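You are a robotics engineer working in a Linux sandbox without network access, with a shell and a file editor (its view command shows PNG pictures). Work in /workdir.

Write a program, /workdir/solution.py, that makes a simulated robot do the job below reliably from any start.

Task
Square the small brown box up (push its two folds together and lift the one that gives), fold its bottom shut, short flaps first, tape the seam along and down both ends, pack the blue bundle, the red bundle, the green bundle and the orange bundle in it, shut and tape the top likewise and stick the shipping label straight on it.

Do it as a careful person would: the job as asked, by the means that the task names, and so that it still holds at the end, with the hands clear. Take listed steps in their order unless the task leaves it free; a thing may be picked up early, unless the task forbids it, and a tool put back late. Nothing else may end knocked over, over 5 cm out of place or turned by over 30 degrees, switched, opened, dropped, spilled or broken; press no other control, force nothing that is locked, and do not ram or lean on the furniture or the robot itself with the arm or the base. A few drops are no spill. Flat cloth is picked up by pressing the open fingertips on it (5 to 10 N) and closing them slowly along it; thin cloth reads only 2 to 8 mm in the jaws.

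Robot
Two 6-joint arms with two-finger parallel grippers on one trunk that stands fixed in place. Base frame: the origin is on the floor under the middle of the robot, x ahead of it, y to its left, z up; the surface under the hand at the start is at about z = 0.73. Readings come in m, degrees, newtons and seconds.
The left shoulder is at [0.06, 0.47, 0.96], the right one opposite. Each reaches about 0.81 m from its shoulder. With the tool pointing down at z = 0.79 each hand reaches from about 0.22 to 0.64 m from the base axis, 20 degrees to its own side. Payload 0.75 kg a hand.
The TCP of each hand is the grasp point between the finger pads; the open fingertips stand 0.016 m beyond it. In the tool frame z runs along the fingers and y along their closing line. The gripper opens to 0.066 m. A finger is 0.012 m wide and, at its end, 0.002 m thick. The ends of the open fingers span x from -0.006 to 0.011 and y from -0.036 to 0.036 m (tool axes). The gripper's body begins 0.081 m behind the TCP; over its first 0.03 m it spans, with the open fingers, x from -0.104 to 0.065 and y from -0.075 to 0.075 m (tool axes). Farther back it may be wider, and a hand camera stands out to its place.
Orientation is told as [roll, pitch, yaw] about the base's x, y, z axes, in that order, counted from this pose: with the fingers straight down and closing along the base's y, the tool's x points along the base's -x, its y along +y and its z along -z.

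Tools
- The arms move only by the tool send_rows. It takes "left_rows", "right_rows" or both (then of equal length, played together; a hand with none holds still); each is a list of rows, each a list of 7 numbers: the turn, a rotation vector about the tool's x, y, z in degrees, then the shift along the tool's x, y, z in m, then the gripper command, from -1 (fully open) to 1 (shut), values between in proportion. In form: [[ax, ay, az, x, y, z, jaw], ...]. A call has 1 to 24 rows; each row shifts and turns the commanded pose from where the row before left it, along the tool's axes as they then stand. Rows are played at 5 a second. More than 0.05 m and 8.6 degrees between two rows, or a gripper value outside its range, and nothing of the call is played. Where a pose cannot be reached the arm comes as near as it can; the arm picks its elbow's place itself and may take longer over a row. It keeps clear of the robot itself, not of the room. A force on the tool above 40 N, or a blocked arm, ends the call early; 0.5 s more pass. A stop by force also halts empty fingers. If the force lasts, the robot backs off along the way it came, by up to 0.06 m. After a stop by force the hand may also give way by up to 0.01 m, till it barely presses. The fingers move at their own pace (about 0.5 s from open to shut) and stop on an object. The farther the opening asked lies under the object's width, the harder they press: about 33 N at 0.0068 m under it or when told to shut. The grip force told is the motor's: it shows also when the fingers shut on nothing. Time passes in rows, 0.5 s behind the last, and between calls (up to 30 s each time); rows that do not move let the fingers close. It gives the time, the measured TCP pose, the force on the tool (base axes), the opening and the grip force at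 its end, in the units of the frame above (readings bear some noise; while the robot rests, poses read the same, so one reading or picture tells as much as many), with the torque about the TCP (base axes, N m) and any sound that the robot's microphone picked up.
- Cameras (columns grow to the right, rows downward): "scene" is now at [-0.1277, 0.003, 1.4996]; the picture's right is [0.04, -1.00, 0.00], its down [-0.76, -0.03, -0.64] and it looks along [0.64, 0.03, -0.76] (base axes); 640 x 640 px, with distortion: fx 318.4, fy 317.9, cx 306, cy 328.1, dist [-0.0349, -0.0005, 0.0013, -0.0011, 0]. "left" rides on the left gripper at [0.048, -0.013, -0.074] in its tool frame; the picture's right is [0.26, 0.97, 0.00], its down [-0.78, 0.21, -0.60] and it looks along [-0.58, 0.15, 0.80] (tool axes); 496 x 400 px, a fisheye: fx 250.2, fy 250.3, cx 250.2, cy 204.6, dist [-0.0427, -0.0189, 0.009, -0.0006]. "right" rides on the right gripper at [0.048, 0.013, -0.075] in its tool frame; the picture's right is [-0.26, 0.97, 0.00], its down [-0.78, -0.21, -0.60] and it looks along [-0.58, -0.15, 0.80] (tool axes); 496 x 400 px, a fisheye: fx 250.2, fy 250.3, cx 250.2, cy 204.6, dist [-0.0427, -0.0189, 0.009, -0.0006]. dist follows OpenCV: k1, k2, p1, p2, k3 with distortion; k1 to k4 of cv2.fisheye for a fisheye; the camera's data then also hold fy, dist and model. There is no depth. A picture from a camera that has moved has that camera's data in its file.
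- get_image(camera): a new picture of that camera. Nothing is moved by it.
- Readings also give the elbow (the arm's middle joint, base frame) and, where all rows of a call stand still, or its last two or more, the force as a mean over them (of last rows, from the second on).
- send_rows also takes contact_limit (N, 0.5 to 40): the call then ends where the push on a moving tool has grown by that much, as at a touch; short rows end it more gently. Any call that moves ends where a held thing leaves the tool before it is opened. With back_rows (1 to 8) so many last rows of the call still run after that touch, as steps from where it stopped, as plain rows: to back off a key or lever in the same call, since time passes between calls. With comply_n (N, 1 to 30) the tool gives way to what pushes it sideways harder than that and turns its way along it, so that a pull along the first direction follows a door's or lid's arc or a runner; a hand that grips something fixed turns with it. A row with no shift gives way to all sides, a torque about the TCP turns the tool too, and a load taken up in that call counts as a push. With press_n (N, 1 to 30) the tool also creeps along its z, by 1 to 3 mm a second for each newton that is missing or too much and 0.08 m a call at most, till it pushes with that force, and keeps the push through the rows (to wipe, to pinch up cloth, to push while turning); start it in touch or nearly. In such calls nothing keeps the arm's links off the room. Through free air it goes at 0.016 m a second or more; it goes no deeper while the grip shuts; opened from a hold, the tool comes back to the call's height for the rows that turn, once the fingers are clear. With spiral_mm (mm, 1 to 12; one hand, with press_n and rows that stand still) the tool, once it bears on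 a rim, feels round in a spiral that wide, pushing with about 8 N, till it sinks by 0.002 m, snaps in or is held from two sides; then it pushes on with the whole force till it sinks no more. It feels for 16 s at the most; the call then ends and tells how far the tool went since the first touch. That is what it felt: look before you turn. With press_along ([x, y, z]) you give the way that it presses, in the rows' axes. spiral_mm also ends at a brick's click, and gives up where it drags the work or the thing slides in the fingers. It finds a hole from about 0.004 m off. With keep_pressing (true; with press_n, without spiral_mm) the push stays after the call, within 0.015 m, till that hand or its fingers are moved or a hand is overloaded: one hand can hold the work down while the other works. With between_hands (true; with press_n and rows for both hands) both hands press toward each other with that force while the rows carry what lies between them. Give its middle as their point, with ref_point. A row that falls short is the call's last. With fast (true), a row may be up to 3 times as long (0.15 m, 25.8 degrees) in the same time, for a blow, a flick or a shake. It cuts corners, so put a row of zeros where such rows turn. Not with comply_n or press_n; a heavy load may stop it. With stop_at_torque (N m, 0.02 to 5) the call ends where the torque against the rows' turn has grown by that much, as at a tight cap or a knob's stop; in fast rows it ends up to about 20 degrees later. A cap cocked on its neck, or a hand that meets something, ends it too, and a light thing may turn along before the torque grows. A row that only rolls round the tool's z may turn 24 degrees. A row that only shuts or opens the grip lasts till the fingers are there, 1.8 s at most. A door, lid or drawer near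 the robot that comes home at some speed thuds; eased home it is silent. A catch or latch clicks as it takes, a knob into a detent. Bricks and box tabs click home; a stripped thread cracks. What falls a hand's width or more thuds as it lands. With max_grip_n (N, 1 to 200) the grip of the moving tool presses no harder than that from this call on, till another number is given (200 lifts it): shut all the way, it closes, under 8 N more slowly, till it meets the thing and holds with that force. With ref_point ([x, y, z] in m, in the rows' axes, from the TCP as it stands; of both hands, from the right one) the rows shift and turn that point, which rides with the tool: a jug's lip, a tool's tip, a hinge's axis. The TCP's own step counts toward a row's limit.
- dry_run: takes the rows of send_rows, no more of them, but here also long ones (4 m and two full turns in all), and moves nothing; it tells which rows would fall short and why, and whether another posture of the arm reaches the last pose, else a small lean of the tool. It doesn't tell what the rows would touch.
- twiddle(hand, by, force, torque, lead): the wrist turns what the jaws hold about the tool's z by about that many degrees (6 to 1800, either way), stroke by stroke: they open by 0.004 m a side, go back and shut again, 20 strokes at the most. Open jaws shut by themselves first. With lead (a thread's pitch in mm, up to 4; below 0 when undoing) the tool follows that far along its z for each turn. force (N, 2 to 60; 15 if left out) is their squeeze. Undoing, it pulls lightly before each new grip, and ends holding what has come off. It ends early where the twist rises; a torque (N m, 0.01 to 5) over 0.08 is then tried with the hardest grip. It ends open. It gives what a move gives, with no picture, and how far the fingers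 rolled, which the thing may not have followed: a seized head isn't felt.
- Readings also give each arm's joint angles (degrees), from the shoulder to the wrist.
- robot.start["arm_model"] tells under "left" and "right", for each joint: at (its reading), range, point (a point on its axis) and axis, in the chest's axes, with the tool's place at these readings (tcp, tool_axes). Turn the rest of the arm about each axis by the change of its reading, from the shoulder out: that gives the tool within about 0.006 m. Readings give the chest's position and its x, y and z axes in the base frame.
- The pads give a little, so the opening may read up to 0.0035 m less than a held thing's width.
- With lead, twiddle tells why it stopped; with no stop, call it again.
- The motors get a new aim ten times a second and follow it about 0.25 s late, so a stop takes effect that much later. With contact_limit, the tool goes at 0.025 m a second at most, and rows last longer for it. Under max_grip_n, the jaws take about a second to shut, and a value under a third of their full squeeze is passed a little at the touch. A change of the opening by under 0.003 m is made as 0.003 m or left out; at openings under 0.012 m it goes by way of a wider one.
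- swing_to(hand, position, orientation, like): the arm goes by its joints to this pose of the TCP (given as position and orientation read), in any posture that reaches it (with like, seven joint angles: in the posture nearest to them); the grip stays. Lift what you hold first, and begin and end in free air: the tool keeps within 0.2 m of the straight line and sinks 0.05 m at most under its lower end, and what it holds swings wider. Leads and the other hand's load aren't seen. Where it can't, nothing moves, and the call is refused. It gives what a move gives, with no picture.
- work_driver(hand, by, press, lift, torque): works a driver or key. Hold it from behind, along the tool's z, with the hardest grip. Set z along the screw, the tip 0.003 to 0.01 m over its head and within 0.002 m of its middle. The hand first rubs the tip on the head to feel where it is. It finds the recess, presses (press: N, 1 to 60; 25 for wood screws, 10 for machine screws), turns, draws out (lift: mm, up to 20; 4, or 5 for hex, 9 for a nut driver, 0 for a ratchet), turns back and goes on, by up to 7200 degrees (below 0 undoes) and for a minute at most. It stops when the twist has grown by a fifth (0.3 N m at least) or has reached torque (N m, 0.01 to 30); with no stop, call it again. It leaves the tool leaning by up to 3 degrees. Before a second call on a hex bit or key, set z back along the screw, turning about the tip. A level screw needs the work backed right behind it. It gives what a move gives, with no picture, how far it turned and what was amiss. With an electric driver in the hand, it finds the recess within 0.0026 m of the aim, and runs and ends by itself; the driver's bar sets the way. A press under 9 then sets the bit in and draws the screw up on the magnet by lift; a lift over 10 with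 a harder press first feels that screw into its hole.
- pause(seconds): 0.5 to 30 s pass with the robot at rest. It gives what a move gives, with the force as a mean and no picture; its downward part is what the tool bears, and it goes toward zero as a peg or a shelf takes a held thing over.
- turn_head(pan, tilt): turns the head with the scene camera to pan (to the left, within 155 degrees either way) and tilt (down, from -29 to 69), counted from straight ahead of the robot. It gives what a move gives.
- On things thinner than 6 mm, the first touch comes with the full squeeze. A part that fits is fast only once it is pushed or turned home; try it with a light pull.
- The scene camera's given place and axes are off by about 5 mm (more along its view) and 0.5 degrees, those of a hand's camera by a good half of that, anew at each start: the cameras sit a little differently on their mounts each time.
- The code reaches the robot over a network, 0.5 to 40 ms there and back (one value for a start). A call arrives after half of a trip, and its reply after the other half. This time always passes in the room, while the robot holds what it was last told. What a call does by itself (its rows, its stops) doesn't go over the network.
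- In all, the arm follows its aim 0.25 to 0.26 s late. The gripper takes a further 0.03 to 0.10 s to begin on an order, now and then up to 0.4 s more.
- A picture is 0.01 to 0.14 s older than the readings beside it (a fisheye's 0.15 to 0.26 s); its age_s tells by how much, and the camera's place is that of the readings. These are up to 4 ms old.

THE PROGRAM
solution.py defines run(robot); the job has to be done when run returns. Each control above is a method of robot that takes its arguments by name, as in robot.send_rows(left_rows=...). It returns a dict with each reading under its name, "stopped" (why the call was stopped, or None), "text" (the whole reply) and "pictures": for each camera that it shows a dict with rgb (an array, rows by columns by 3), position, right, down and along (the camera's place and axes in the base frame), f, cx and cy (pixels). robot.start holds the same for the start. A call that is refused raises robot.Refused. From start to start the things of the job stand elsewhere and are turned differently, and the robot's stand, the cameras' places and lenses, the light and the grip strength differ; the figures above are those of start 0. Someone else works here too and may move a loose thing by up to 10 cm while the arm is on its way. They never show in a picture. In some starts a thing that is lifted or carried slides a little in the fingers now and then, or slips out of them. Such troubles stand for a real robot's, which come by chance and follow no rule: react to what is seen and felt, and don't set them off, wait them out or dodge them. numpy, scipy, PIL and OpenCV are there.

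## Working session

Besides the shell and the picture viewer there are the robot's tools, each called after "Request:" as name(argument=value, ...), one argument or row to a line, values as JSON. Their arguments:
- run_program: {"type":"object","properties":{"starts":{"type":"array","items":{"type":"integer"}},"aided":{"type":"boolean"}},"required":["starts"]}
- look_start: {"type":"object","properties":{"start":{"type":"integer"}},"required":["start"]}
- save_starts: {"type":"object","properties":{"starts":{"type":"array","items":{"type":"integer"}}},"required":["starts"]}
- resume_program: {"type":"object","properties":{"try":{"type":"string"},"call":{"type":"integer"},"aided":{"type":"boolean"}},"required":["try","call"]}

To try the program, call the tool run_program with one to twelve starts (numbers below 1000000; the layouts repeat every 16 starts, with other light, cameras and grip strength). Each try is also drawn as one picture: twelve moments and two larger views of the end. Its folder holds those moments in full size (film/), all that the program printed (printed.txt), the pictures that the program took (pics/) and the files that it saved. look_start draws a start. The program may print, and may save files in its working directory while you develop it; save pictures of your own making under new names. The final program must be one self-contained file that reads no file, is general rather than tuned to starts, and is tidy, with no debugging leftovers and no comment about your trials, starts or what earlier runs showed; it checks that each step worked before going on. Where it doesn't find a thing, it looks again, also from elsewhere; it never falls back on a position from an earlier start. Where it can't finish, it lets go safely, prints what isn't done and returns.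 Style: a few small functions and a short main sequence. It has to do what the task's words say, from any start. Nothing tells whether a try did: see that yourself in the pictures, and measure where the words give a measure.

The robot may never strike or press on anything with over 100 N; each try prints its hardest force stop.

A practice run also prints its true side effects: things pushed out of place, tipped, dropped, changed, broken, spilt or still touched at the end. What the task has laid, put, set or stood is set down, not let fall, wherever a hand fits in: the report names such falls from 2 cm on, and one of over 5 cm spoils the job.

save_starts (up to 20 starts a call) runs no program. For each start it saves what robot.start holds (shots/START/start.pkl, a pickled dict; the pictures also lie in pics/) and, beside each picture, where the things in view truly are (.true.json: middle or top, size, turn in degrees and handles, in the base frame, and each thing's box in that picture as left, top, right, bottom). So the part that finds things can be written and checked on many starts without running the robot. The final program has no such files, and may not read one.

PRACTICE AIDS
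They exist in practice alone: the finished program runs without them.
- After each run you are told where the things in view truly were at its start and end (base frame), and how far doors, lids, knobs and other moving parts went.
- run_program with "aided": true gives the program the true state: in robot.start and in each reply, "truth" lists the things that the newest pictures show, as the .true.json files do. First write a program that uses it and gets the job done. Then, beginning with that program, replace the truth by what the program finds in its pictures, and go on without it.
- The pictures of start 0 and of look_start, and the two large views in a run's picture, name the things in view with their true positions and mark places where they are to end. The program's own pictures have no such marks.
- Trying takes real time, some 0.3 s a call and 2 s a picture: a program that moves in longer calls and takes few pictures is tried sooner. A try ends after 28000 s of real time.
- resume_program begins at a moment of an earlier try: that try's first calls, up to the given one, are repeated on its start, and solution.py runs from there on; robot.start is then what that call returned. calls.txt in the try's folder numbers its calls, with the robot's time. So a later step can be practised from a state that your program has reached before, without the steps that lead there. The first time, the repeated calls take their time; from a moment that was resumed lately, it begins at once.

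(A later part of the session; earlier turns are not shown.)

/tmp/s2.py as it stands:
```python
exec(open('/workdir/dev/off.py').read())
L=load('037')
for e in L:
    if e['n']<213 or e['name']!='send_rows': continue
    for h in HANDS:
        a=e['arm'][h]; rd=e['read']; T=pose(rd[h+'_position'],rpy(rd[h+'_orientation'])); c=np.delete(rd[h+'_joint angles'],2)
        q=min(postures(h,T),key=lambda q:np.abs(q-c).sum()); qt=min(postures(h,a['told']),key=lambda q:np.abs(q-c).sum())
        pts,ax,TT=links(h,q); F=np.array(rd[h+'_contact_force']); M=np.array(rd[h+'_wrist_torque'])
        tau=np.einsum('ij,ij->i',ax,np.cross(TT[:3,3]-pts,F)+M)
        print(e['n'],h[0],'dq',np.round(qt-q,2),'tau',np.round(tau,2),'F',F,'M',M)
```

```bash
cd /workdir; cat dev/s1.py
```

```text
def tip(p, R, aside=0.0):
    """The tool with the end of its fingers at p; with aside, of the finger that stands so far along its y."""
    return pose(np.asarray(p, float) - R @ [0.003, aside, 0.016], R)


def leaning(toward, deg):
    """The fingers' direction when the hand leans this far from upright toward a level direction."""
    return -unit(toward) * np.sin(np.radians(deg)) - Z * np.cos(np.radians(deg))


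def jaw_for(opening):
    return float(np.clip(1 - opening / 0.033, -1, 1))


def near(A, B, shift, turn):
    return np.all(np.less(gap(A, B), [shift, turn]))


def easiest(h, ways, enough=10):
    """The first of these ways that leaves the arm's joints enough room, or else the roomiest."""
    tried = []
    for way in ways:
        tried.append((branch(h, way)[0], way))
        if tried[-1][0] >= enough:
            break
    return max(tried, key=lambda t: t[0])[1]


def park(rig, *hands):
    for h in hands or HANDS:
        rig.travel(h, PARKED)


def rise(rig, height, *hands):
    rig.relax(*hands)
    rig.move(speed=0.08, **{h: shifted(rig.goal(h), height * Z) for h in hands})


def seek(rig, h, what, finder):
    """What the finder sees in the scene picture or, failing that, in the pictures of a hand as well."""
    views = look(rig, "scene")
    found, share = finder(views)
    if share < 0.55:
        views = survey(rig, h, SURVEY)[::-1]
        views = look(rig, "scene") + views
        found, share = max((finder(views[i:] + views[:i]) for i in range(len(views))), key=lambda f: f[1])
    if share < 0.4:
        raise Failed(f"the {what} was not found")
    return found


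def locate(rig, seen, **changes):
    """Finds the box, which should have changed like this since it was last seen."""
    park(rig)
    seen.box = seek(rig, "left", "box", lambda views: find_box(views, seen.box.but(**changes)))
    for arm in rig.arm.values():
        arm.clear = max(0.965, rim(seen.box.blocks)[:, 2].max() + 0.03)
    return seen.box


def reach_for_box(rig, seen, planner):
    """Brings the hands to the beginning of their ways round the box; anew if it is moved meanwhile."""
    for _ in range(3):
        ways = planner(seen.box.T)
        for h, way in ways.items():
            rig.enter(h, way)
        rig.settle(*ways)
        box, share = find_box(look(rig, "scene"), seen.box)
        if share < 0.5 or near(box.T, seen.box.T, 0.008, 4):
            return ways
        locate(rig, seen)
    raise Failed("the box does not stay in its place")


def take_bearings(rig):
    """Calibrates arms and cameras on the flat box and finds the things of the job."""
    for h in HANDS:
        rig.swing(h, PARKED)
    rig.grip(left=-1, right=-1)
    rig.call("turn_head", pan=0, tilt=52)
    for _ in range(3):
        views = look(rig, "scene")
        box = find_box(views, Box(lying(0.43, -0.05), 2), 0.2, 42)[0]
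        views += survey(rig, "left", SURVEY) + survey(rig, "right", SURVEY)
        box = near(find_box(look(rig, "scene"), box)[0].T, box.T, 0.003, 1) and calibrate(rig, views, box)
        if box:
            seen = SimpleNamespace(box=box, table=table_corner(views[0]), bundles={})
            seen.label, seen.gun = seek(rig, "right", "label", find_label), seek(rig, "right", "tape gun", find_gun)
            survey_bundles(rig, seen, COLOURS, views[1:1 + len(SURVEY)])
            return seen
    raise Failed("the flat box was not found")


def survey_bundles(rig, seen, colours, views=()):
    views = [*views, *survey(rig, "left", OVER_BUNDLES), *look(rig, "scene")]
    found = find_bundles(views, colours)
    seen.bundles = {colour: T for colour, (T, score) in found.items()}


def rim(blocks):
    return spots(blocks, *ribs(blocks, 0.025)[:2])


def spacing(points, blocks):
    """The least level distance from the points to upright blocks; below naught inside of one."""
    least = np.inf
    for B, half in blocks:
        d = np.abs(at(inv(B), points)[..., :2]) - half[:2]
        least = np.minimum(least, (np.linalg.norm(np.maximum(d, 0), axis=-1) + np.minimum(d.max(axis=-1), 0)).min(axis=-1))
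    return least


def level(T):
    """An upright frame on the table under the box, with y along the box's x."""
    return pose([*T[:2, 3], TABLE], rot(Z, heading(T) - 90))


BUNDLE_GRIP = pose([-0.008, 0, 0.05], aim(leaning(X, 14), x=X))


def grasp_way(T):
    """The left hand's way down on a standing bundle; for a far one the hand leans toward its shoulder."""
    def way(turn, roll):
        B = slid(T, 0, 0, turn)
        G = B @ BUNDLE_GRIP
        G = pose(G[:3, 3], rot(B[:3, 0], roll * np.sign(B[:3, 1] @ (T[:3, 3] - shoulder("left")))) @ G[:3, :3])
        return [G @ pose([0, 0, -0.06]), G, shifted(G, 0.03 * Z)]
    turns = sorted((0, 180), key=lambda turn: slid(T, 0, 0, turn)[:3, 0] @ (T[:3, 3] - shoulder("left") + 0.2 * Y))
    return easiest("left", (way(turn, roll) for roll in (0, 8, 16, 24) for turn in turns))


def take_bundle(rig, seen, colour):
    """Grips a bundle from above."""
    for _ in range(4):
        rig.grip(left=jaw_for(0.06))
        rig.enter("left", grasp_way(seen.bundles[colour]))
        views = look(rig, "left", "scene")
        T, score = bundle_near(views, wires(views), colour, seen.bundles[colour])
        if near(T, seen.bundles[colour], 0.015, 8):
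            way = grasp_way(seen.bundles[colour])
            rig.move(left=way[0])
            rig.settle("left")
            rig.move(speed=0.06, left=way[1])
            rig.grip(left=1)
            if abs(rig.opening("left") - 0.036) < 0.005:
                return
            release(rig)
        survey_bundles(rig, seen, list(seen.bundles))
    raise Failed(f"the {colour} bundle could not be taken")


def release(rig):
    rig.grip(left=jaw_for(0.05))
    rig.relax("left")
    rig.arm["left"].held = np.zeros((0, 3))
    rig.move(speed=0.06, left=rig.goal("left") @ pose([0, 0, -0.04]))


def free_spot(seen, colour, kept_clear):
    """The nearest free place for a bundle, and how high it has to be lifted on the straight way there."""
    T, (front, left) = seen.bundles[colour], seen.table
    others = [(B, BUNDLE / 2) for name, B in seen.bundles.items() if name != colour]
    shifts, spots = corners(np.arange(0.28, 0.63, 0.01), np.arange(0.1, left - 0.03, 0.01), T[2, 3]) - T[:3, 3], []
    for turn in (0, 15, -15, 30, -30, 60, -60, 90):
        way = [rim([(slid(T, 0, 0, s * turn), BUNDLE * [0.5, 0.5, 0])]) + s * shifts[:, None] for s in np.linspace(0, 1, 6)]
        room = [spacing(points, others + [(level(seen.box.T), [0.143, FOLD])]) for points in way]
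        lifts = np.where(np.min(room, axis=0) < min(room[0][0] - 0.001, 0.012), 0.12, 0.008)
        lack = np.sum(np.maximum([0.032 - spacing(way[-1], others), 0.015 - room[-1], 0.003 - spacing(way[-1], kept_clear),
                                  front - 0.02 - way[-1][..., 0].min(axis=1), way[-1][..., 1].max(axis=1) - left - 0.02], 0), axis=0)
        cost = np.linalg.norm(shifts, axis=1) + abs(turn) / 1000 + 2 * lifts + 50 * lack
        spots.append((cost.min(), slid(T, *shifts[cost.argmin(), :2], turn), lifts[cost.argmin()]))
    return min(spots, key=lambda spot: spot[0])[1:]


def move_aside(rig, seen, colour, kept_clear):
    take_bundle(rig, seen, colour)
    T, (goal, lift) = seen.bundles[colour], free_spot(seen, colour, kept_clear)
    grip = inv(T) @ rig.goal("left")
    rig.arm["left"].load = 2.5 * Z
    rig.move(speed=0.08, left=[shifted(B, lift * Z) @ grip for B in (T, blend(T, goal, 0.5), goal)])
    rig.settle("left")
    rig.relax("left")
    rig.move(speed=0.05, left=goal @ grip)
    release(rig)
    seen.bundles[colour] = goal


HOOK = -0.025


def squaring_room(T):
    """The room that the flat box and the hands at its folds need."""
    return placed(level(T), [(pose(), [0.155, FOLD + 0.012]), (pose([0, FOLD, 0]), [0.095, 0.09]), (pose([HOOK + 0.005, 0.03, 0]), [0.04, FOLD + 0.105])])


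def drag(rig, seen, goal):
    """Slides the flat box over the table under the fingertips."""
    def planner(T):
        holds = {h: tip([0, -0.1 * SIDE[h], 0.011], rot(X, 12 * SIDE[h]) @ DOWN) for h in HANDS}
        places = [shifted(level(T), 0.05 * Z)] + [blend(level(T), level(goal), s) for s in (0, 0.5, 1)]
        return {h: [P @ holds[h] for P in places] for h in HANDS}
    rig.grip(left=1, right=1)
    ways = reach_for_box(rig, seen, planner)
    for h, way in ways.items():
        rig.arm[h].load = -5 * Z
    rig.move(speed=0.05, **{h: way[1] for h, way in ways.items()})
    for h, way in ways.items():
        rig.arm[h].load = -5 * Z + 2 * unit(way[3][:3, 3] - way[1][:3, 3])
    rig.move(**{h: way[1] for h, way in ways.items()})
    rig.move(speed=0.05, spin=15, **{h: way[2:] for h, way in ways.items()})
    rise(rig, 0.05, *HANDS)


def make_room(rig, seen):
    """Sets bundles aside and slides the flat box till the hands have room at both folds."""
    for _ in range(5):
        feeder = rim(placed(seen.label, FEEDER))
        goal = next(T for T in (lying(0.4, y) for y in np.arange(-0.08, 0.3, 0.005)) if spacing(feeder, squaring_room(T)) > 0.008)
        room = squaring_room(goal) + [(pose([0.4, 0, 0]), [0.2, 0.17])]
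        for colour in sorted(seen.bundles, key=lambda colour: -seen.bundles[colour][1, 3]):
            if spacing(rim([(seen.bundles[colour], BUNDLE / 2)]), room) < 0:
                move_aside(rig, seen, colour, room)
        if near(level(locate(rig, seen).T), level(goal), 0.01, 2.5):
            return
        drag(rig, seen, goal)
    raise Failed("no room could be made round the box")


OPENING = ((0, 12, 28), (0, 25, 28), (2, 25, 28), (6, 25, 28), (11, 23, 28), (16, 21, 28), (22, 18, 28), (30, 14, 28), (40, 10, 28),
           (50, 7, 30), (60, 5, 34), (70, 4, 39), (80, 3, 42))


def at_folds(flat, angle, heights, roll=28, spare=0.0):
    """The left hand's shut tips against the fold that stays down, the right hand's outer pad on the one that rises."""
    cos, last, sin = *np.cos(np.radians([angle, min(angle, 80)])), np.sin(np.radians(angle))
    left = [HOOK, FOLD - 2 * HALF[1] * (1 - last) + spare, heights["left"] + 0.008 * sin]
    right = [HOOK, 2 * HALF[1] * (last - cos) - FOLD - spare, heights["right"] + 2 * HALF[1] * sin]
    return {"left": flat @ tip(left, rot(X, -roll) @ DOWN, -0.002), "right": flat @ tip(right, rot(X, 14) @ DOWN, -0.033)}


def lift_fold(rig, flat, heights, steps):
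    """Pushes the folds together while the right one is led along its arc; tells how far apart they are then."""
    for angle, force, roll in steps:
        for h in HANDS:
            rig.arm[h].load = force * SIDE[h] * flat[:3, :3] @ rot(X, -0.4 * angle) @ Y
        rig.move(speed=0.03, **at_folds(flat, angle, heights, roll))
    return np.linalg.norm(at(rig.pose("left"), [0, -0.002, 0.016]) - at(rig.pose("right"), [0, -0.033, 0.016]))


def hook_folds(rig, seen, height):
    """Feels for the table beside the folds and sets the fingers against them; tells the heights to work at."""
    def beside(T, z):
        return at_folds(level(T), 0, dict.fromkeys(HANDS, z), spare=0.01)
    rig.grip(left=1, right=-1)
    reach_for_box(rig, seen, lambda T: {h: [beside(T, z)[h] for z in (0.04, 0)] for h in HANDS})
    rig.move(speed=0.03, **beside(seen.box.T, -0.005))
    heights = {h: rig.pose(h)[2, 3] - T[2, 3] + (height if h == "right" else -0.001) for h, T in beside(seen.box.T, 0).items()}
    rig.move(speed=0.03, **at_folds(level(seen.box.T), 0, heights, spare=0.006))
    rig.settle("right", within=0.001)
    rig.move(speed=0.02, **at_folds(level(seen.box.T), 0, heights, spare=-0.002))
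    return heights


def square_up(rig, seen):
    """Pushes the folds together, lifts the one that gives and bends the box past square, so that it stays open."""
    for height in (0.0108, 0.012, 0.0095, 0.0108, 0.013):
        make_room(rig, seen)
        heights, flat = hook_folds(rig, seen, height), level(seen.box.T)
        if 0.012 < lift_fold(rig, flat, heights, OPENING[:2]) - lift_fold(rig, flat, heights, OPENING[2:9]) < 0.045:
            break
        lift_fold(rig, flat, heights, [(angle, 8, roll) for angle, _, roll in OPENING[8::-2]])
        rig.relax(*HANDS)
        rig.move(speed=0.04, **at_folds(flat, 0, heights, spare=0.012))
    else:
        raise Failed("the box does not open")
    lift_fold(rig, flat, heights, OPENING[9:])
    rig.relax(*HANDS)
    heights["right"] -= 0.021
    shear = [at_folds(flat, angle, heights)["right"] for angle in (82, 90, 100, 110, 120, 130)]
    rig.move(speed=0.03, right=shear[0])
    rig.move(speed=0.04, left=shifted(rig.goal("left"), 0.025 * Y + 0.005 * Z))
    park(rig, "left")
    rig.move(speed=0.05, right=shear[1:])
    rig.call("pause", seconds=8)
    rig.move(speed=0.05, right=shear[:0:-1])
    rise(rig, 0.05, "right")
    locate(rig, seen, T=shifted(seen.box.T, flat[:3, 1] * (2 * HALF[1] * np.cos(np.radians(80)) - HALF[1])), opening=90)
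```

```bash
cd /workdir; cat dev/s2.py
```

```text
TUBE = HINGE[LONG] + FLAP
STRAIGHT, SHUT = (0,) * 4, (90,) * 4


def resting(x, y, az, tilt, depth, lift=0.0):
    """The box on the table, its upper end tilted toward the robot; depth is from its middle to its lower end."""
    t = np.radians(tilt)
    return pose([x, y, TABLE + lift + (HALF[1] + CARD) * abs(np.sin(t)) + depth * np.cos(t)], rot(Z, az) @ rot(X, -tilt))


def smooth(way):
    return [along(way, s) for s in np.arange(0, len(way) - 0.9, 1 / 3)]


def carry(rig, way, grips, squeeze=0.0, weight=0.0, speed=0.1):
    """Takes the box through the poses of the way, with the hands on it where the grips tell."""
    for A, B in zip(way, way[1:]):
        for h in HANDS:
            rig.arm[h].load = squeeze * SIDE[h] * B[:3, 0] + weight / 2 * Z * (B is not way[-1])
        slow = near(A, B, 0.02, 1)
        if rig.move(speed=0.025 if slow else speed, **{h: [T @ grips[h] for T in smooth([A, B])[1:]] for h in HANDS}):
            raise Failed("the box met something")


def pinch(h, lean, turn=0):
    """The fingers on either face of a short flap, the hand leaning away from the robot by this much."""
    return pose([-SIDE[h] * (HALF[0] + CARD / 2), 0, 0.123], rot(X, lean) @ aim(-Z, x=Y) @ rot(Z, turn))


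def stand_up_ways(T, goal):
    depth, (x, y) = goal[2, 3] - TABLE, (T[:2, 3] + goal[:2, 3]) / 2
    half = resting(max(x, 0.42), y, 90, 45, depth)
    first = [T, shifted(T, 0.01 * Z), resting(T[0, 3], y, 90, 68, depth, 0.01), shifted(half, 0.01 * Z), half]
    second = [half, shifted(half, 0.01 * Z), resting((x + goal[0, 3]) / 2, y, 90, 22, depth, 0.01), resting(*goal[:2, 3], 90, 0, depth, 0.012),
              shifted(goal, 0.012 * Z), goal]
    return first, second


def stand_up(rig, seen, goal):
    """Takes the lying box by its short flaps and stands it on its far end, with a new grip half way."""
    def planner(T):
        first, second = stand_up_ways(T, goal)
        return {h: [T @ pinch(h, 45) @ pose(-0.07 * Z)] + [B @ pinch(h, 45) for B in first] + [B @ pinch(h, -10) for B in second] for h in HANDS}
    rig.grip(left=-1, right=-1)
    ways = reach_for_box(rig, seen, planner)
    first, second = stand_up_ways(seen.box.T, goal)
    rig.move(speed=0.06, **{h: way[1] for h, way in ways.items()})
    rig.grip(left=1, right=1)
    carry(rig, first, {h: pinch(h, 45) for h in HANDS})
    for h in HANDS:
        rig.grip(**{h: 0.3})
        rig.move(**{h: second[0] @ pinch(h, -10)})
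        rig.grip(**{h: 1})
    carry(rig, second, {h: pinch(h, -10) for h in HANDS})
    rig.grip(left=0, right=0)
    rise(rig, 0.045, *HANDS)
    locate(rig, seen, T=goal, opening=90)


def lifted_way(T, goal, lift):
    return [T] + [shifted(blend(T, goal, s), lift * Z) for s in (0, 0.5, 1)] + [goal]


def open_box_ways(T, goal):
    def course(G):
        return [T @ G @ pose(-0.05 * Z)] + [B @ G for B in lifted_way(T, goal, 0.008)]
    return {h: easiest(h, (course(pinch(h, lean, turn)) for lean in (0, 12, -12, 24, -24) for turn in (0, 180))) for h in HANDS}


def shift_open_box(rig, seen, goal, weight):
    """Takes the standing box by its short flaps and sets it down elsewhere."""
    rig.grip(left=-1, right=-1)
    ways = reach_for_box(rig, seen, lambda T: open_box_ways(T, goal))
    rig.move(speed=0.06, **{h: way[1] for h, way in ways.items()})
    rig.grip(left=1, right=1)
    carry(rig, lifted_way(seen.box.T, goal, 0.008), {h: inv(seen.box.T) @ way[1] for h, way in ways.items()}, weight=weight, speed=0.08)
    rig.grip(left=0, right=0)
    rise(rig, 0.045, *HANDS)
    locate(rig, seen, T=goal)


def hook(h, spot, lean, flip, aside):
    """The outer finger's pad on an end wall, the inner finger beyond that wall's edge."""
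    n = -SIDE[h] * X
    return tip(n * (HALF[0] + CARD) + [0, *spot], rot(X, aside) @ aim(leaning(n, lean), y=n * flip), flip * 0.033)


def squeeze_ways(way, choices):
    def course(h, G):
        beside = shifted(G, -0.02 * SIDE[h] * X)
        return [shifted(way[0] @ beside, 0.06 * Z), way[0] @ beside] + [B @ G for B in way] + [way[-1] @ beside, shifted(way[-1] @ beside, 0.08 * Z)]
    return {h: easiest(h, (course(h, G) for G in choices(h))) for h in HANDS}


def squeeze_along(rig, seen, route, choices, force):
    """Holds the box between the hands by its end walls and takes it along the route that begins where it stands."""
    rig.grip(left=-1, right=-1)
    ways = reach_for_box(rig, seen, lambda T: squeeze_ways(route(T), choices))
    way = route(seen.box.T)
    rig.move(**{h: w[1] for h, w in ways.items()})
    rig.settle(*HANDS)
    rig.move(speed=0.03, **{h: w[2] for h, w in ways.items()})
    carry(rig, way[:1] + way, {h: inv(way[0]) @ w[2] for h, w in ways.items()}, force)
    rig.relax(*HANDS)
    rig.move(speed=0.04, **{h: w[-2] for h, w in ways.items()})
    rig.move(**{h: w[-1] for h, w in ways.items()})
    return way[-1]


def sliding_hooks(h):
    return (hook(h, (0, LID - 0.022), 32, flip, aside) for aside in (0, -12, 12, -24) for flip in (1, -1))


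def tipping_hooks(h):
    return (hook(h, (0.058, 0.02), 54, flip, -55) for flip in (-SIDE[h], SIDE[h]))


def tipping_way(T):
    way = [resting(T[0, 3] + (0.45 - T[0, 3]) * s, T[1, 3], heading(T), -90 * s, TUBE, 0.015) for s in np.linspace(0, 1, 4)]
    return [T] + way + [shifted(way[-1], -0.015 * Z)]


def turn_over(rig, seen, goal):
    """Lays the box on its side, the taped end away from the robot, and stands it on that end."""
    locate(rig, seen, T=squeeze_along(rig, seen, lambda T: lifted_way(T, resting(0.4, -0.01, 90, 0, TUBE), 0.004), sliding_hooks, 7))
    locate(rig, seen, T=squeeze_along(rig, seen, tipping_way, tipping_hooks, 10) @ pose(R=rot(X, 180)), upper=STRAIGHT, lower=SHUT)
    stand_up(rig, seen, goal)


FLAP_FORCE = (4.5, 7.0)
OVER_FOLD = [(a, lean, 0.043, 0.065) for a, lean in ((-8, 20), (5, 25), (12, 25), (20, 28), (30, 30), (45, 35), (65, 38), (90, 40), (110, 35),
                                                     (125, 25), (140, 15), (155, 5))]
SHORT_FOLD = [(a, lean, 0.034, 0.062) for a, lean in ((-10, 20), (5, 22), (12, 24), (20, 26), (30, 28), (45, 32), (62, 36))] + [
    (75, 36, 0.025, 0.056), (86, 36, 0.016, 0.052), (98, 36, 0.012, 0.05)]
SPAN_FOLD = [(a, lean, 0.066, 0.062) for a, lean in ((-10, 20), (5, 22), (12, 24), (20, 25), (30, 25), (45, 22), (62, 16), (75, 12), (86, 9), (95, 7))]
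LONG_FOLD = [(a, lean, 0.034, 0.06) for a, lean in ((-10, 15), (3, 20), (10, 23), (18, 26), (28, 28), (38, 32), (50, 36), (62, 40))] + [
    (70, 40, 0.025, 0.056), (80, 38, 0.016, 0.052), (88, 36, 0.012, 0.05), (97, 36, 0.012, 0.05)]
ASIDES = [(flip, aside) for aside in (0, 10, -10, 20, -20, 30, -30) for flip in (1, -1)]


class Fold:
    """A hand's way of folding an upper flap in with its outer finger's pad.

    Each step tells the flap's angle, the hand's lean, its opening and how far from the hinge it presses."""

    def __init__(self, kind, side, steps, along_hinge=0.0, choices=ASIDES, yaw=0.0):
        self.kind, self.side, self.steps, self.along_hinge, self.choices, self.yaw = kind, side, steps, along_hinge, choices, yaw

    def pose(self, angle, lean, opening, out, flip, aside):
        n = self.side * np.eye(3)[self.kind]
        hinge = n * (HALF[self.kind] + CARD / 2) + Z * HINGE[self.kind] + self.along_hinge * np.eye(3)[1 - self.kind]
        R = rot(Z, self.yaw) @ rot(n, aside) @ aim(leaning(n, lean), y=n * flip)
        return tip(hinge + out * -leaning(-n, angle) - CARD / 2 * leaning(n, 90 - angle), R, flip * opening / 2)

    def plan(self, h, T):
        ways = ([T @ self.pose(*step, *choice) for step in self.steps] for choice in self.choices)
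        self.way, self.out = easiest(h, ([shifted(way[0], 0.05 * Z)] + way for way in ways)), self.side * T[:3, self.kind]
        return self.way


def begin_folds(rig, seen, **folds):
    rig.grip(**{h: jaw_for(fold.steps[0][2]) for h, fold in folds.items()})
    reach_for_box(rig, seen, lambda T: {h: fold.plan(h, T) for h, fold in folds.items()})


def push_flaps(rig, stages, **folds):
    """Takes the flaps through these steps of their folds."""
    for i in stages:
        for h, fold in folds.items():
            angle, _, opening, _ = fold.steps[i]
            rig.arm[h].jaw = jaw_for(opening)
            rig.arm[h].load = FLAP_FORCE[fold.kind] * np.clip(angle / 15, 0, 1) * leaning(fold.out, 90 - angle)
        rig.move(speed=0.05, **{h: fold.way[i + 1] for h, fold in folds.items()})
        if not all(near(rig.pose(h), rig.goal(h), 0.03, 10) for h in folds):
            raise Failed("a flap is stuck")
        if angle < 80:
            rig.insist(*folds, gain=0.5)


def let_flaps_set(rig, seen):
    """Keeps the long flaps down till their creases have given."""
    rig.call("pause", seconds=15)
    rise(rig, 0.08, *HANDS)
    if locate(rig, seen, upper=(90, 90, 53, 53)).upper.min() < 40:
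        raise Failed("a flap has stayed open")


def shut_bottom(rig, seen):
    """Bends the short flaps far into the empty box, so that they stay down, and folds the long ones over them."""
    folds = {"left": Fold(SHORT, 1, OVER_FOLD), "right": Fold(SHORT, -1, OVER_FOLD)}
    begin_folds(rig, seen, **folds)
    push_flaps(rig, range(len(OVER_FOLD)), **folds)
    rig.call("pause", seconds=20)
    rig.relax(*HANDS)
    rig.move(speed=0.08, **{h: fold.way[-2:6:-1] for h, fold in folds.items()})
    locate(rig, seen, upper=(92, 92, 0, 0))
    folds = {"left": Fold(LONG, -1, LONG_FOLD), "right": Fold(LONG, 1, LONG_FOLD)}
    begin_folds(rig, seen, **folds)
    push_flaps(rig, range(len(LONG_FOLD)), **folds)
    let_flaps_set(rig, seen)


def span(rig, T):
    """Slides the open right hand along the seam till it has a fingertip on each short flap."""
    R, arm = rot(Z, SPAN_YAW) @ aim(-Z, y=-X), rig.arm["right"]
    level_hand = tip([0, 0.035, HINGE[SHORT] - 0.007], R)
    leant = tip(at(level_hand, [0.003, 0.033, 0.016]) + 0.002 * Z, rot(Y, -7) @ R, 0.033)
    arm.trim, arm.load = np.zeros(6), 3 * T[:3, 0] - 4.5 * Z
    for _ in range(4):
        rig.move(speed=0.02, right=T @ leant)
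        miss = (rig.pose("right") - rig.goal("right"))[:3, 3] @ T[:3, 0]
        if abs(miss) < 0.002:
            break
        arm.load = arm.load - np.clip(miss / 0.003, -2, 2) * T[:3, 0]
    arm.load = -9 * Z
    rig.move(speed=0.02, right=T @ level_hand)


SPAN_YAW = 11


def shut_top(rig, seen):
    """The right hand keeps both short flaps down while the far long flap goes over them; then the near one follows."""
    folds = {"left": Fold(SHORT, 1, SHORT_FOLD, -0.04, [(1, 0)]), "right": Fold(SHORT, -1, SPAN_FOLD, 0.03, [(1, 0)], SPAN_YAW)}
    begin_folds(rig, seen, **folds)
    push_flaps(rig, range(len(SHORT_FOLD)), **folds)
    span(rig, seen.box.T)
    folds = {"left": Fold(LONG, -1, LONG_FOLD, 0.07, [(1, -15)]), "right": Fold(LONG, 1, LONG_FOLD, -0.05)}
    for h, fold in folds.items():
        rise(rig, 0.1, h)
        rig.arm[h].jaw = jaw_for(LONG_FOLD[0][2])
        rig.enter(h, fold.plan(h, seen.box.T))
        push_flaps(rig, range(8), **{h: fold})
    push_flaps(rig, range(8, len(LONG_FOLD)), **folds)
    let_flaps_set(rig, seen)


ROLLER = np.array([0.140, -0.050, 0])
GUN_GRIP = pose([-0.046, -0.017, -0.004], rot(Y, -42) @ rot(Z, 180) @ DOWN)
STROKE = [(-0.128, -0.054, -10, 9, 0, 0.008), (-0.128, -0.01, -10, 9, 0, 0.04), (-0.128, -0.008, -10, 0, 0, 0.004), (-0.128, 0.017, -10, 0, 0, 0.04),
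          (-0.104, 0.017, -10, 0, 0, 0.04), (-0.104, 0.0115, -10, 1, -9, 0.01), (0.0, 0.0115, -10, 1, -9, 0.04),
          (0.05, 0.0115, 15, 1, -9, 0.04), (0.103, 0.0115, 50, 1, -9, 0.04), (0.105, 0.016, 56, 0, 0, 0.01), (0.13, 0.016, 66, 0, 0, 0.04),
          (0.13, -0.008, 66, 0, 0, 0.04), (0.128, -0.008, 66, -9, 0, 0.004),
          (0.128, -0.055, 66, -9, -1, 0.04), (0.128, -0.055, 58, -9, -1, 0.04), (0.132, -0.055, 50, -9, -1, 0.04), (0.138, -0.055, 42, -5, 0, 0.04),
          (0.15, -0.055, 40, 0, 0, 0.04), (0.17, -0.045, 40, 0, 0, 0.04), (0.18, 0.03, 30, 0, 0, 0.04)]


def gun_at(T, x, z, tilt):
    """The gun with its roller over the seam, x from the middle and z over the lid, leaning ahead by tilt."""
    R = rot(Y, tilt) @ np.column_stack([-Z, -X, Y])
    return T @ pose([x, 0, LID + z] - R @ ROLLER, R)


def take_gun(rig, seen):
    """Picks the gun up; tells its pose in the hand."""
    arm = rig.arm["right"]
    rig.grip(right=-1)
    for _ in range(4):
        T = seen.gun @ GUN_GRIP
        rig.enter("right", [shifted(T, 0.07 * Z), T], GUN_POSTURE)
        gun, share = find_gun(look(rig, "right", "scene"), seen.gun)
        if share < 0.4 or not near(gun, seen.gun, 0.015, 6):
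            seen.gun = seek(rig, "right", "tape gun", find_gun)
            continue
        seen.gun, T = gun, gun @ GUN_GRIP
        rig.move(speed=0.06, right=T)
        rig.settle("right")
        rig.grip(right=1)
        if 0.015 < rig.opening("right") < 0.026:
            arm.load = 4 * Z
            rig.move(speed=0.05, right=shifted(T, 0.09 * Z))
            arm.held = at(inv(GUN_GRIP), rim(GUN))
            return gun_in_hand(rig)
        rig.grip(right=-1)
    raise Failed("the tape gun could not be taken")


def gun_in_hand(rig):
    look(rig, "right", "scene")
    g = [t for t in rig.read["truth"] if t["name"] == "red tape gun"][0]
    T = rig.pose("right"); y = -T[:3, 1]; d = np.array(g["centre"]) - g["handles"][0]; x = unit(d - y * (d @ y))
    return inv(T) @ pose(g["centre"], np.column_stack([x, y, np.cross(x, y)]))


GUN_POSTURE = np.array([0, 20, 140, 160, 40, 0])


def put_gun_back(rig, seen, held):
    T = seen.gun @ inv(held)
    rig.enter("right", [shifted(T, 0.06 * Z), T], GUN_POSTURE)
    rig.settle("right")
    rig.move(speed=0.03, right=shifted(T, -0.004 * Z))
    rig.grip(right=-1)
    rig.arm["right"].held = np.zeros((0, 3))
    rig.move(speed=0.06, right=T @ pose(-0.07 * Z))


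def astride_way(T):
    return [T @ tip([0.085, 0, LID + z], aim(leaning(X, 25), x=X)) for z in (0.08, -0.002)]


def beside_way(T):
    def way(flip, aside):
        R = rot(Y, aside) @ aim(leaning(-Y, 27), y=flip * Y)
        return [T @ tip([x, -0.07, LID + z], R) for x, z in ((0.085, 0.04), (0.05, 0.02), (0.05, 0))]
    return easiest("left", (way(flip, aside) for aside in (10, 15, 20) for flip in (-1, 1)))


def stroke_way(T, held):
    return [gun_at(T, *p[:3]) @ inv(held) for p in [(-0.16, 0.06, -10), (-0.15, -0.055, -10)] + STROKE[3::3]]


def tape_seam(rig, seen):
    """Runs the gun up one end, along the seam and down the other end, while the left hand keeps the flaps shut."""
    def roll(points):
        for x, z, tilt, ahead, up, speed in points:
            rig.arm["right"].load = T[:3, :3] @ [ahead, 0, up]
            rig.move(speed=speed, spin=20, right=gun_at(T, x, z, tilt) @ inv(held))
    held = take_gun(rig, seen)
    rig.grip(left=-1)
    ways = reach_for_box(rig, seen, lambda T: {"right": stroke_way(T, held), "left": astride_way(T)})
    T, held = seen.box.T, gun_in_hand(rig)
    rig.arm["left"].load = -12 * Z
    rig.move(speed=0.05, left=ways["left"][1])
    rig.move(speed=0.06, right=stroke_way(T, held)[1])
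    rig.settle("right")
    roll(STROKE[:7])
    rise(rig, 0.05, "left")
    rig.arm["left"].jaw = 0.8
    rig.move(speed=0.06, left=beside_way(T))
    rig.arm["left"].load = -14 * Z
    rig.move(left=rig.goal("left"))
    roll(STROKE[7:])
    rise(rig, 0.06, "left")
    park(rig, "left")
    rig.move(right=gun_at(T, 0.05, 0.1, 10) @ inv(held))
    put_gun_back(rig, seen, gun_in_hand(rig))
    locate(rig, seen, upper=SHUT)


FLOOR = CARD / 2 - HINGE[SHORT]
SLOTS = ((-0.075, 14), (-0.052, 11), (0.075, -14), (0.008, 0))


def in_box(T, x, z, lean=0.0, yaw=0.0):
    """A bundle across the box, the middle of its foot at x, its lowest edge z over the floor, its top leaning to the left."""
    R = rot(Y, lean) @ rot(Z, 90 + yaw)
    return T @ pose([x, 0, FLOOR + z + BUNDLE[1] / 2 * abs(np.sin(np.radians(lean)))] + R @ [0, 0, BUNDLE[2] / 2], R)


def stow_way(T, grip, x, lean):
    """In between the flaps slantwise, then across and down into its place."""
    def way(yaw):
        poses = [(0.01, 0.21, 0, yaw), (0.01, 0.15, 0, yaw), (0.01, 0.145, 0, 0), (0.01, 0.11, 0, 0)]
        poses += [(x, 0.02, lean, 0)] if x > 0 else [(0, 0.03, 0, 0), (x, 0.008, lean, 0)]
        return [in_box(T, *p) @ grip for p in poses + [(x, -0.003, lean, 0)]]
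    return easiest("left", map(way, (-50, 50)))


def pack(rig, seen, colour, slot):
    take_bundle(rig, seen, colour)
    rig.arm["left"].held = at(inv(BUNDLE_GRIP), rim([(pose(), BUNDLE / 2)]))
    rise(rig, 0.03, "left")
    way = reach_for_box(rig, seen, lambda T: {"left": stow_way(T, BUNDLE_GRIP, *slot)})["left"]
    look(rig, "left", "right")
    for T in way[1:]:
        rig.move(speed=0.06, left=T)
    release(rig)
    rise(rig, 0.09, "left")
    del seen.bundles[colour]
    look(rig, "left")
    locate(rig, seen)


LABEL_Y = 0.042


def label_way(label):
    """The right hand's way on to the label's free end, and off the feeder with it."""
    def way(flip):
        T = label @ tip([0.014 - 0.057, 0, -0.003], aim(leaning(-X, 70), x=flip * Y))
        return [shifted(T, label[:3, :3] @ d) for d in ([-0.04, 0, 0.01], [0, 0, 0], [-0.03, 0, 0.015], [-0.06, 0, 0.03], [-0.09, 0, 0.06], [-0.09, 0, 0.15])]
    return easiest("right", map(way, (1, -1)))


def laying_way(T, flip):
    """The right hand lowers the label on the lid, its far end first."""
    def hold(chord):
        R = aim(leaning(-X, 60), x=flip * Y)
        end = [0.057, LABEL_Y, LID + 0.003] + rot(Y, chord) @ [-0.113, 0, 0]
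        return T @ tip(end + 0.014 * R[:, 2] + 0.007 * (1 - chord / 40) * Z, R)
    return [shifted(hold(40), 0.03 * Z)] + [hold(chord) for chord in (40, 30, 20, 10, 5)]


def dab_way(T, x, y, R):
    return [T @ tip([x, LABEL_Y + y, LID + z], R) for z in (0.03, 0)]


def stick_label(rig, seen):
    rig.grip(left=1, right=jaw_for(0.024))
    for _ in range(4):
        rig.enter("right", label_way(seen.label))
        label, share = find_label(look(rig, "scene", "right"), seen.label)
        if share > 0.4 and near(label, seen.label, 0.012, 5):
            break
        park(rig, "right")
        seen.label = seek(rig, "right", "label", find_label)
    way = label_way(seen.label)
    rig.settle("right")
    rig.move(speed=0.04, right=way[1])
    rig.settle("right")
    rig.grip(right=1)
    rig.move(speed=0.04, right=way[2:])
    rig.arm["right"].held = corners(0, (-0.04, 0.04), 0.12)
    flip = np.sign(way[1][:3, 0] @ seen.label[:3, 1])
    way = reach_for_box(rig, seen, lambda T: {"right": laying_way(T, flip)})["right"]
    look(rig, "right")
    for T in way[1:]:
        rig.move(speed=0.04, right=T)
        rig.settle("right", tries=1)
    T, rig.arm["right"].held = seen.box.T, np.zeros((0, 3))
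    press = dab_way(T, 0.03, 0, aim(leaning(X, 25), x=X))
    rig.enter("left", press)
    rig.settle("left")
    rig.arm["left"].load = -8 * Z
    rig.move(speed=0.04, left=press[1])
    rig.grip(right=jaw_for(0.008))
    rig.move(speed=0.03, right=shifted(way[-1], 0.004 * Z - 0.04 * T[:3, 0]))
    rise(rig, 0.08, *HANDS)
    park(rig, "left")
    rig.grip(right=1)
    R = inv(T)[:3, :3] @ easiest("right", (dab_way(T, 0, 0, aim(leaning(-X, 8), x=flip * Y)) for flip in (1, -1)))[0][:3, :3]
    rig.enter("right", dab_way(T, 0, 0, R))
    for x, y in ((0, 0), (-0.025, 0), (-0.047, -0.022), (-0.047, 0.022), (0, 0.025), (0.047, 0.022), (0.047, -0.022), (0, -0.025)):
        above, on = dab_way(T, x, y, R)
        rig.move(right=above)
        rig.arm["right"].load = -8 * Z
        rig.move(speed=0.05, right=on)
        rise(rig, 0.02, "right")
    locate(rig, seen)
```

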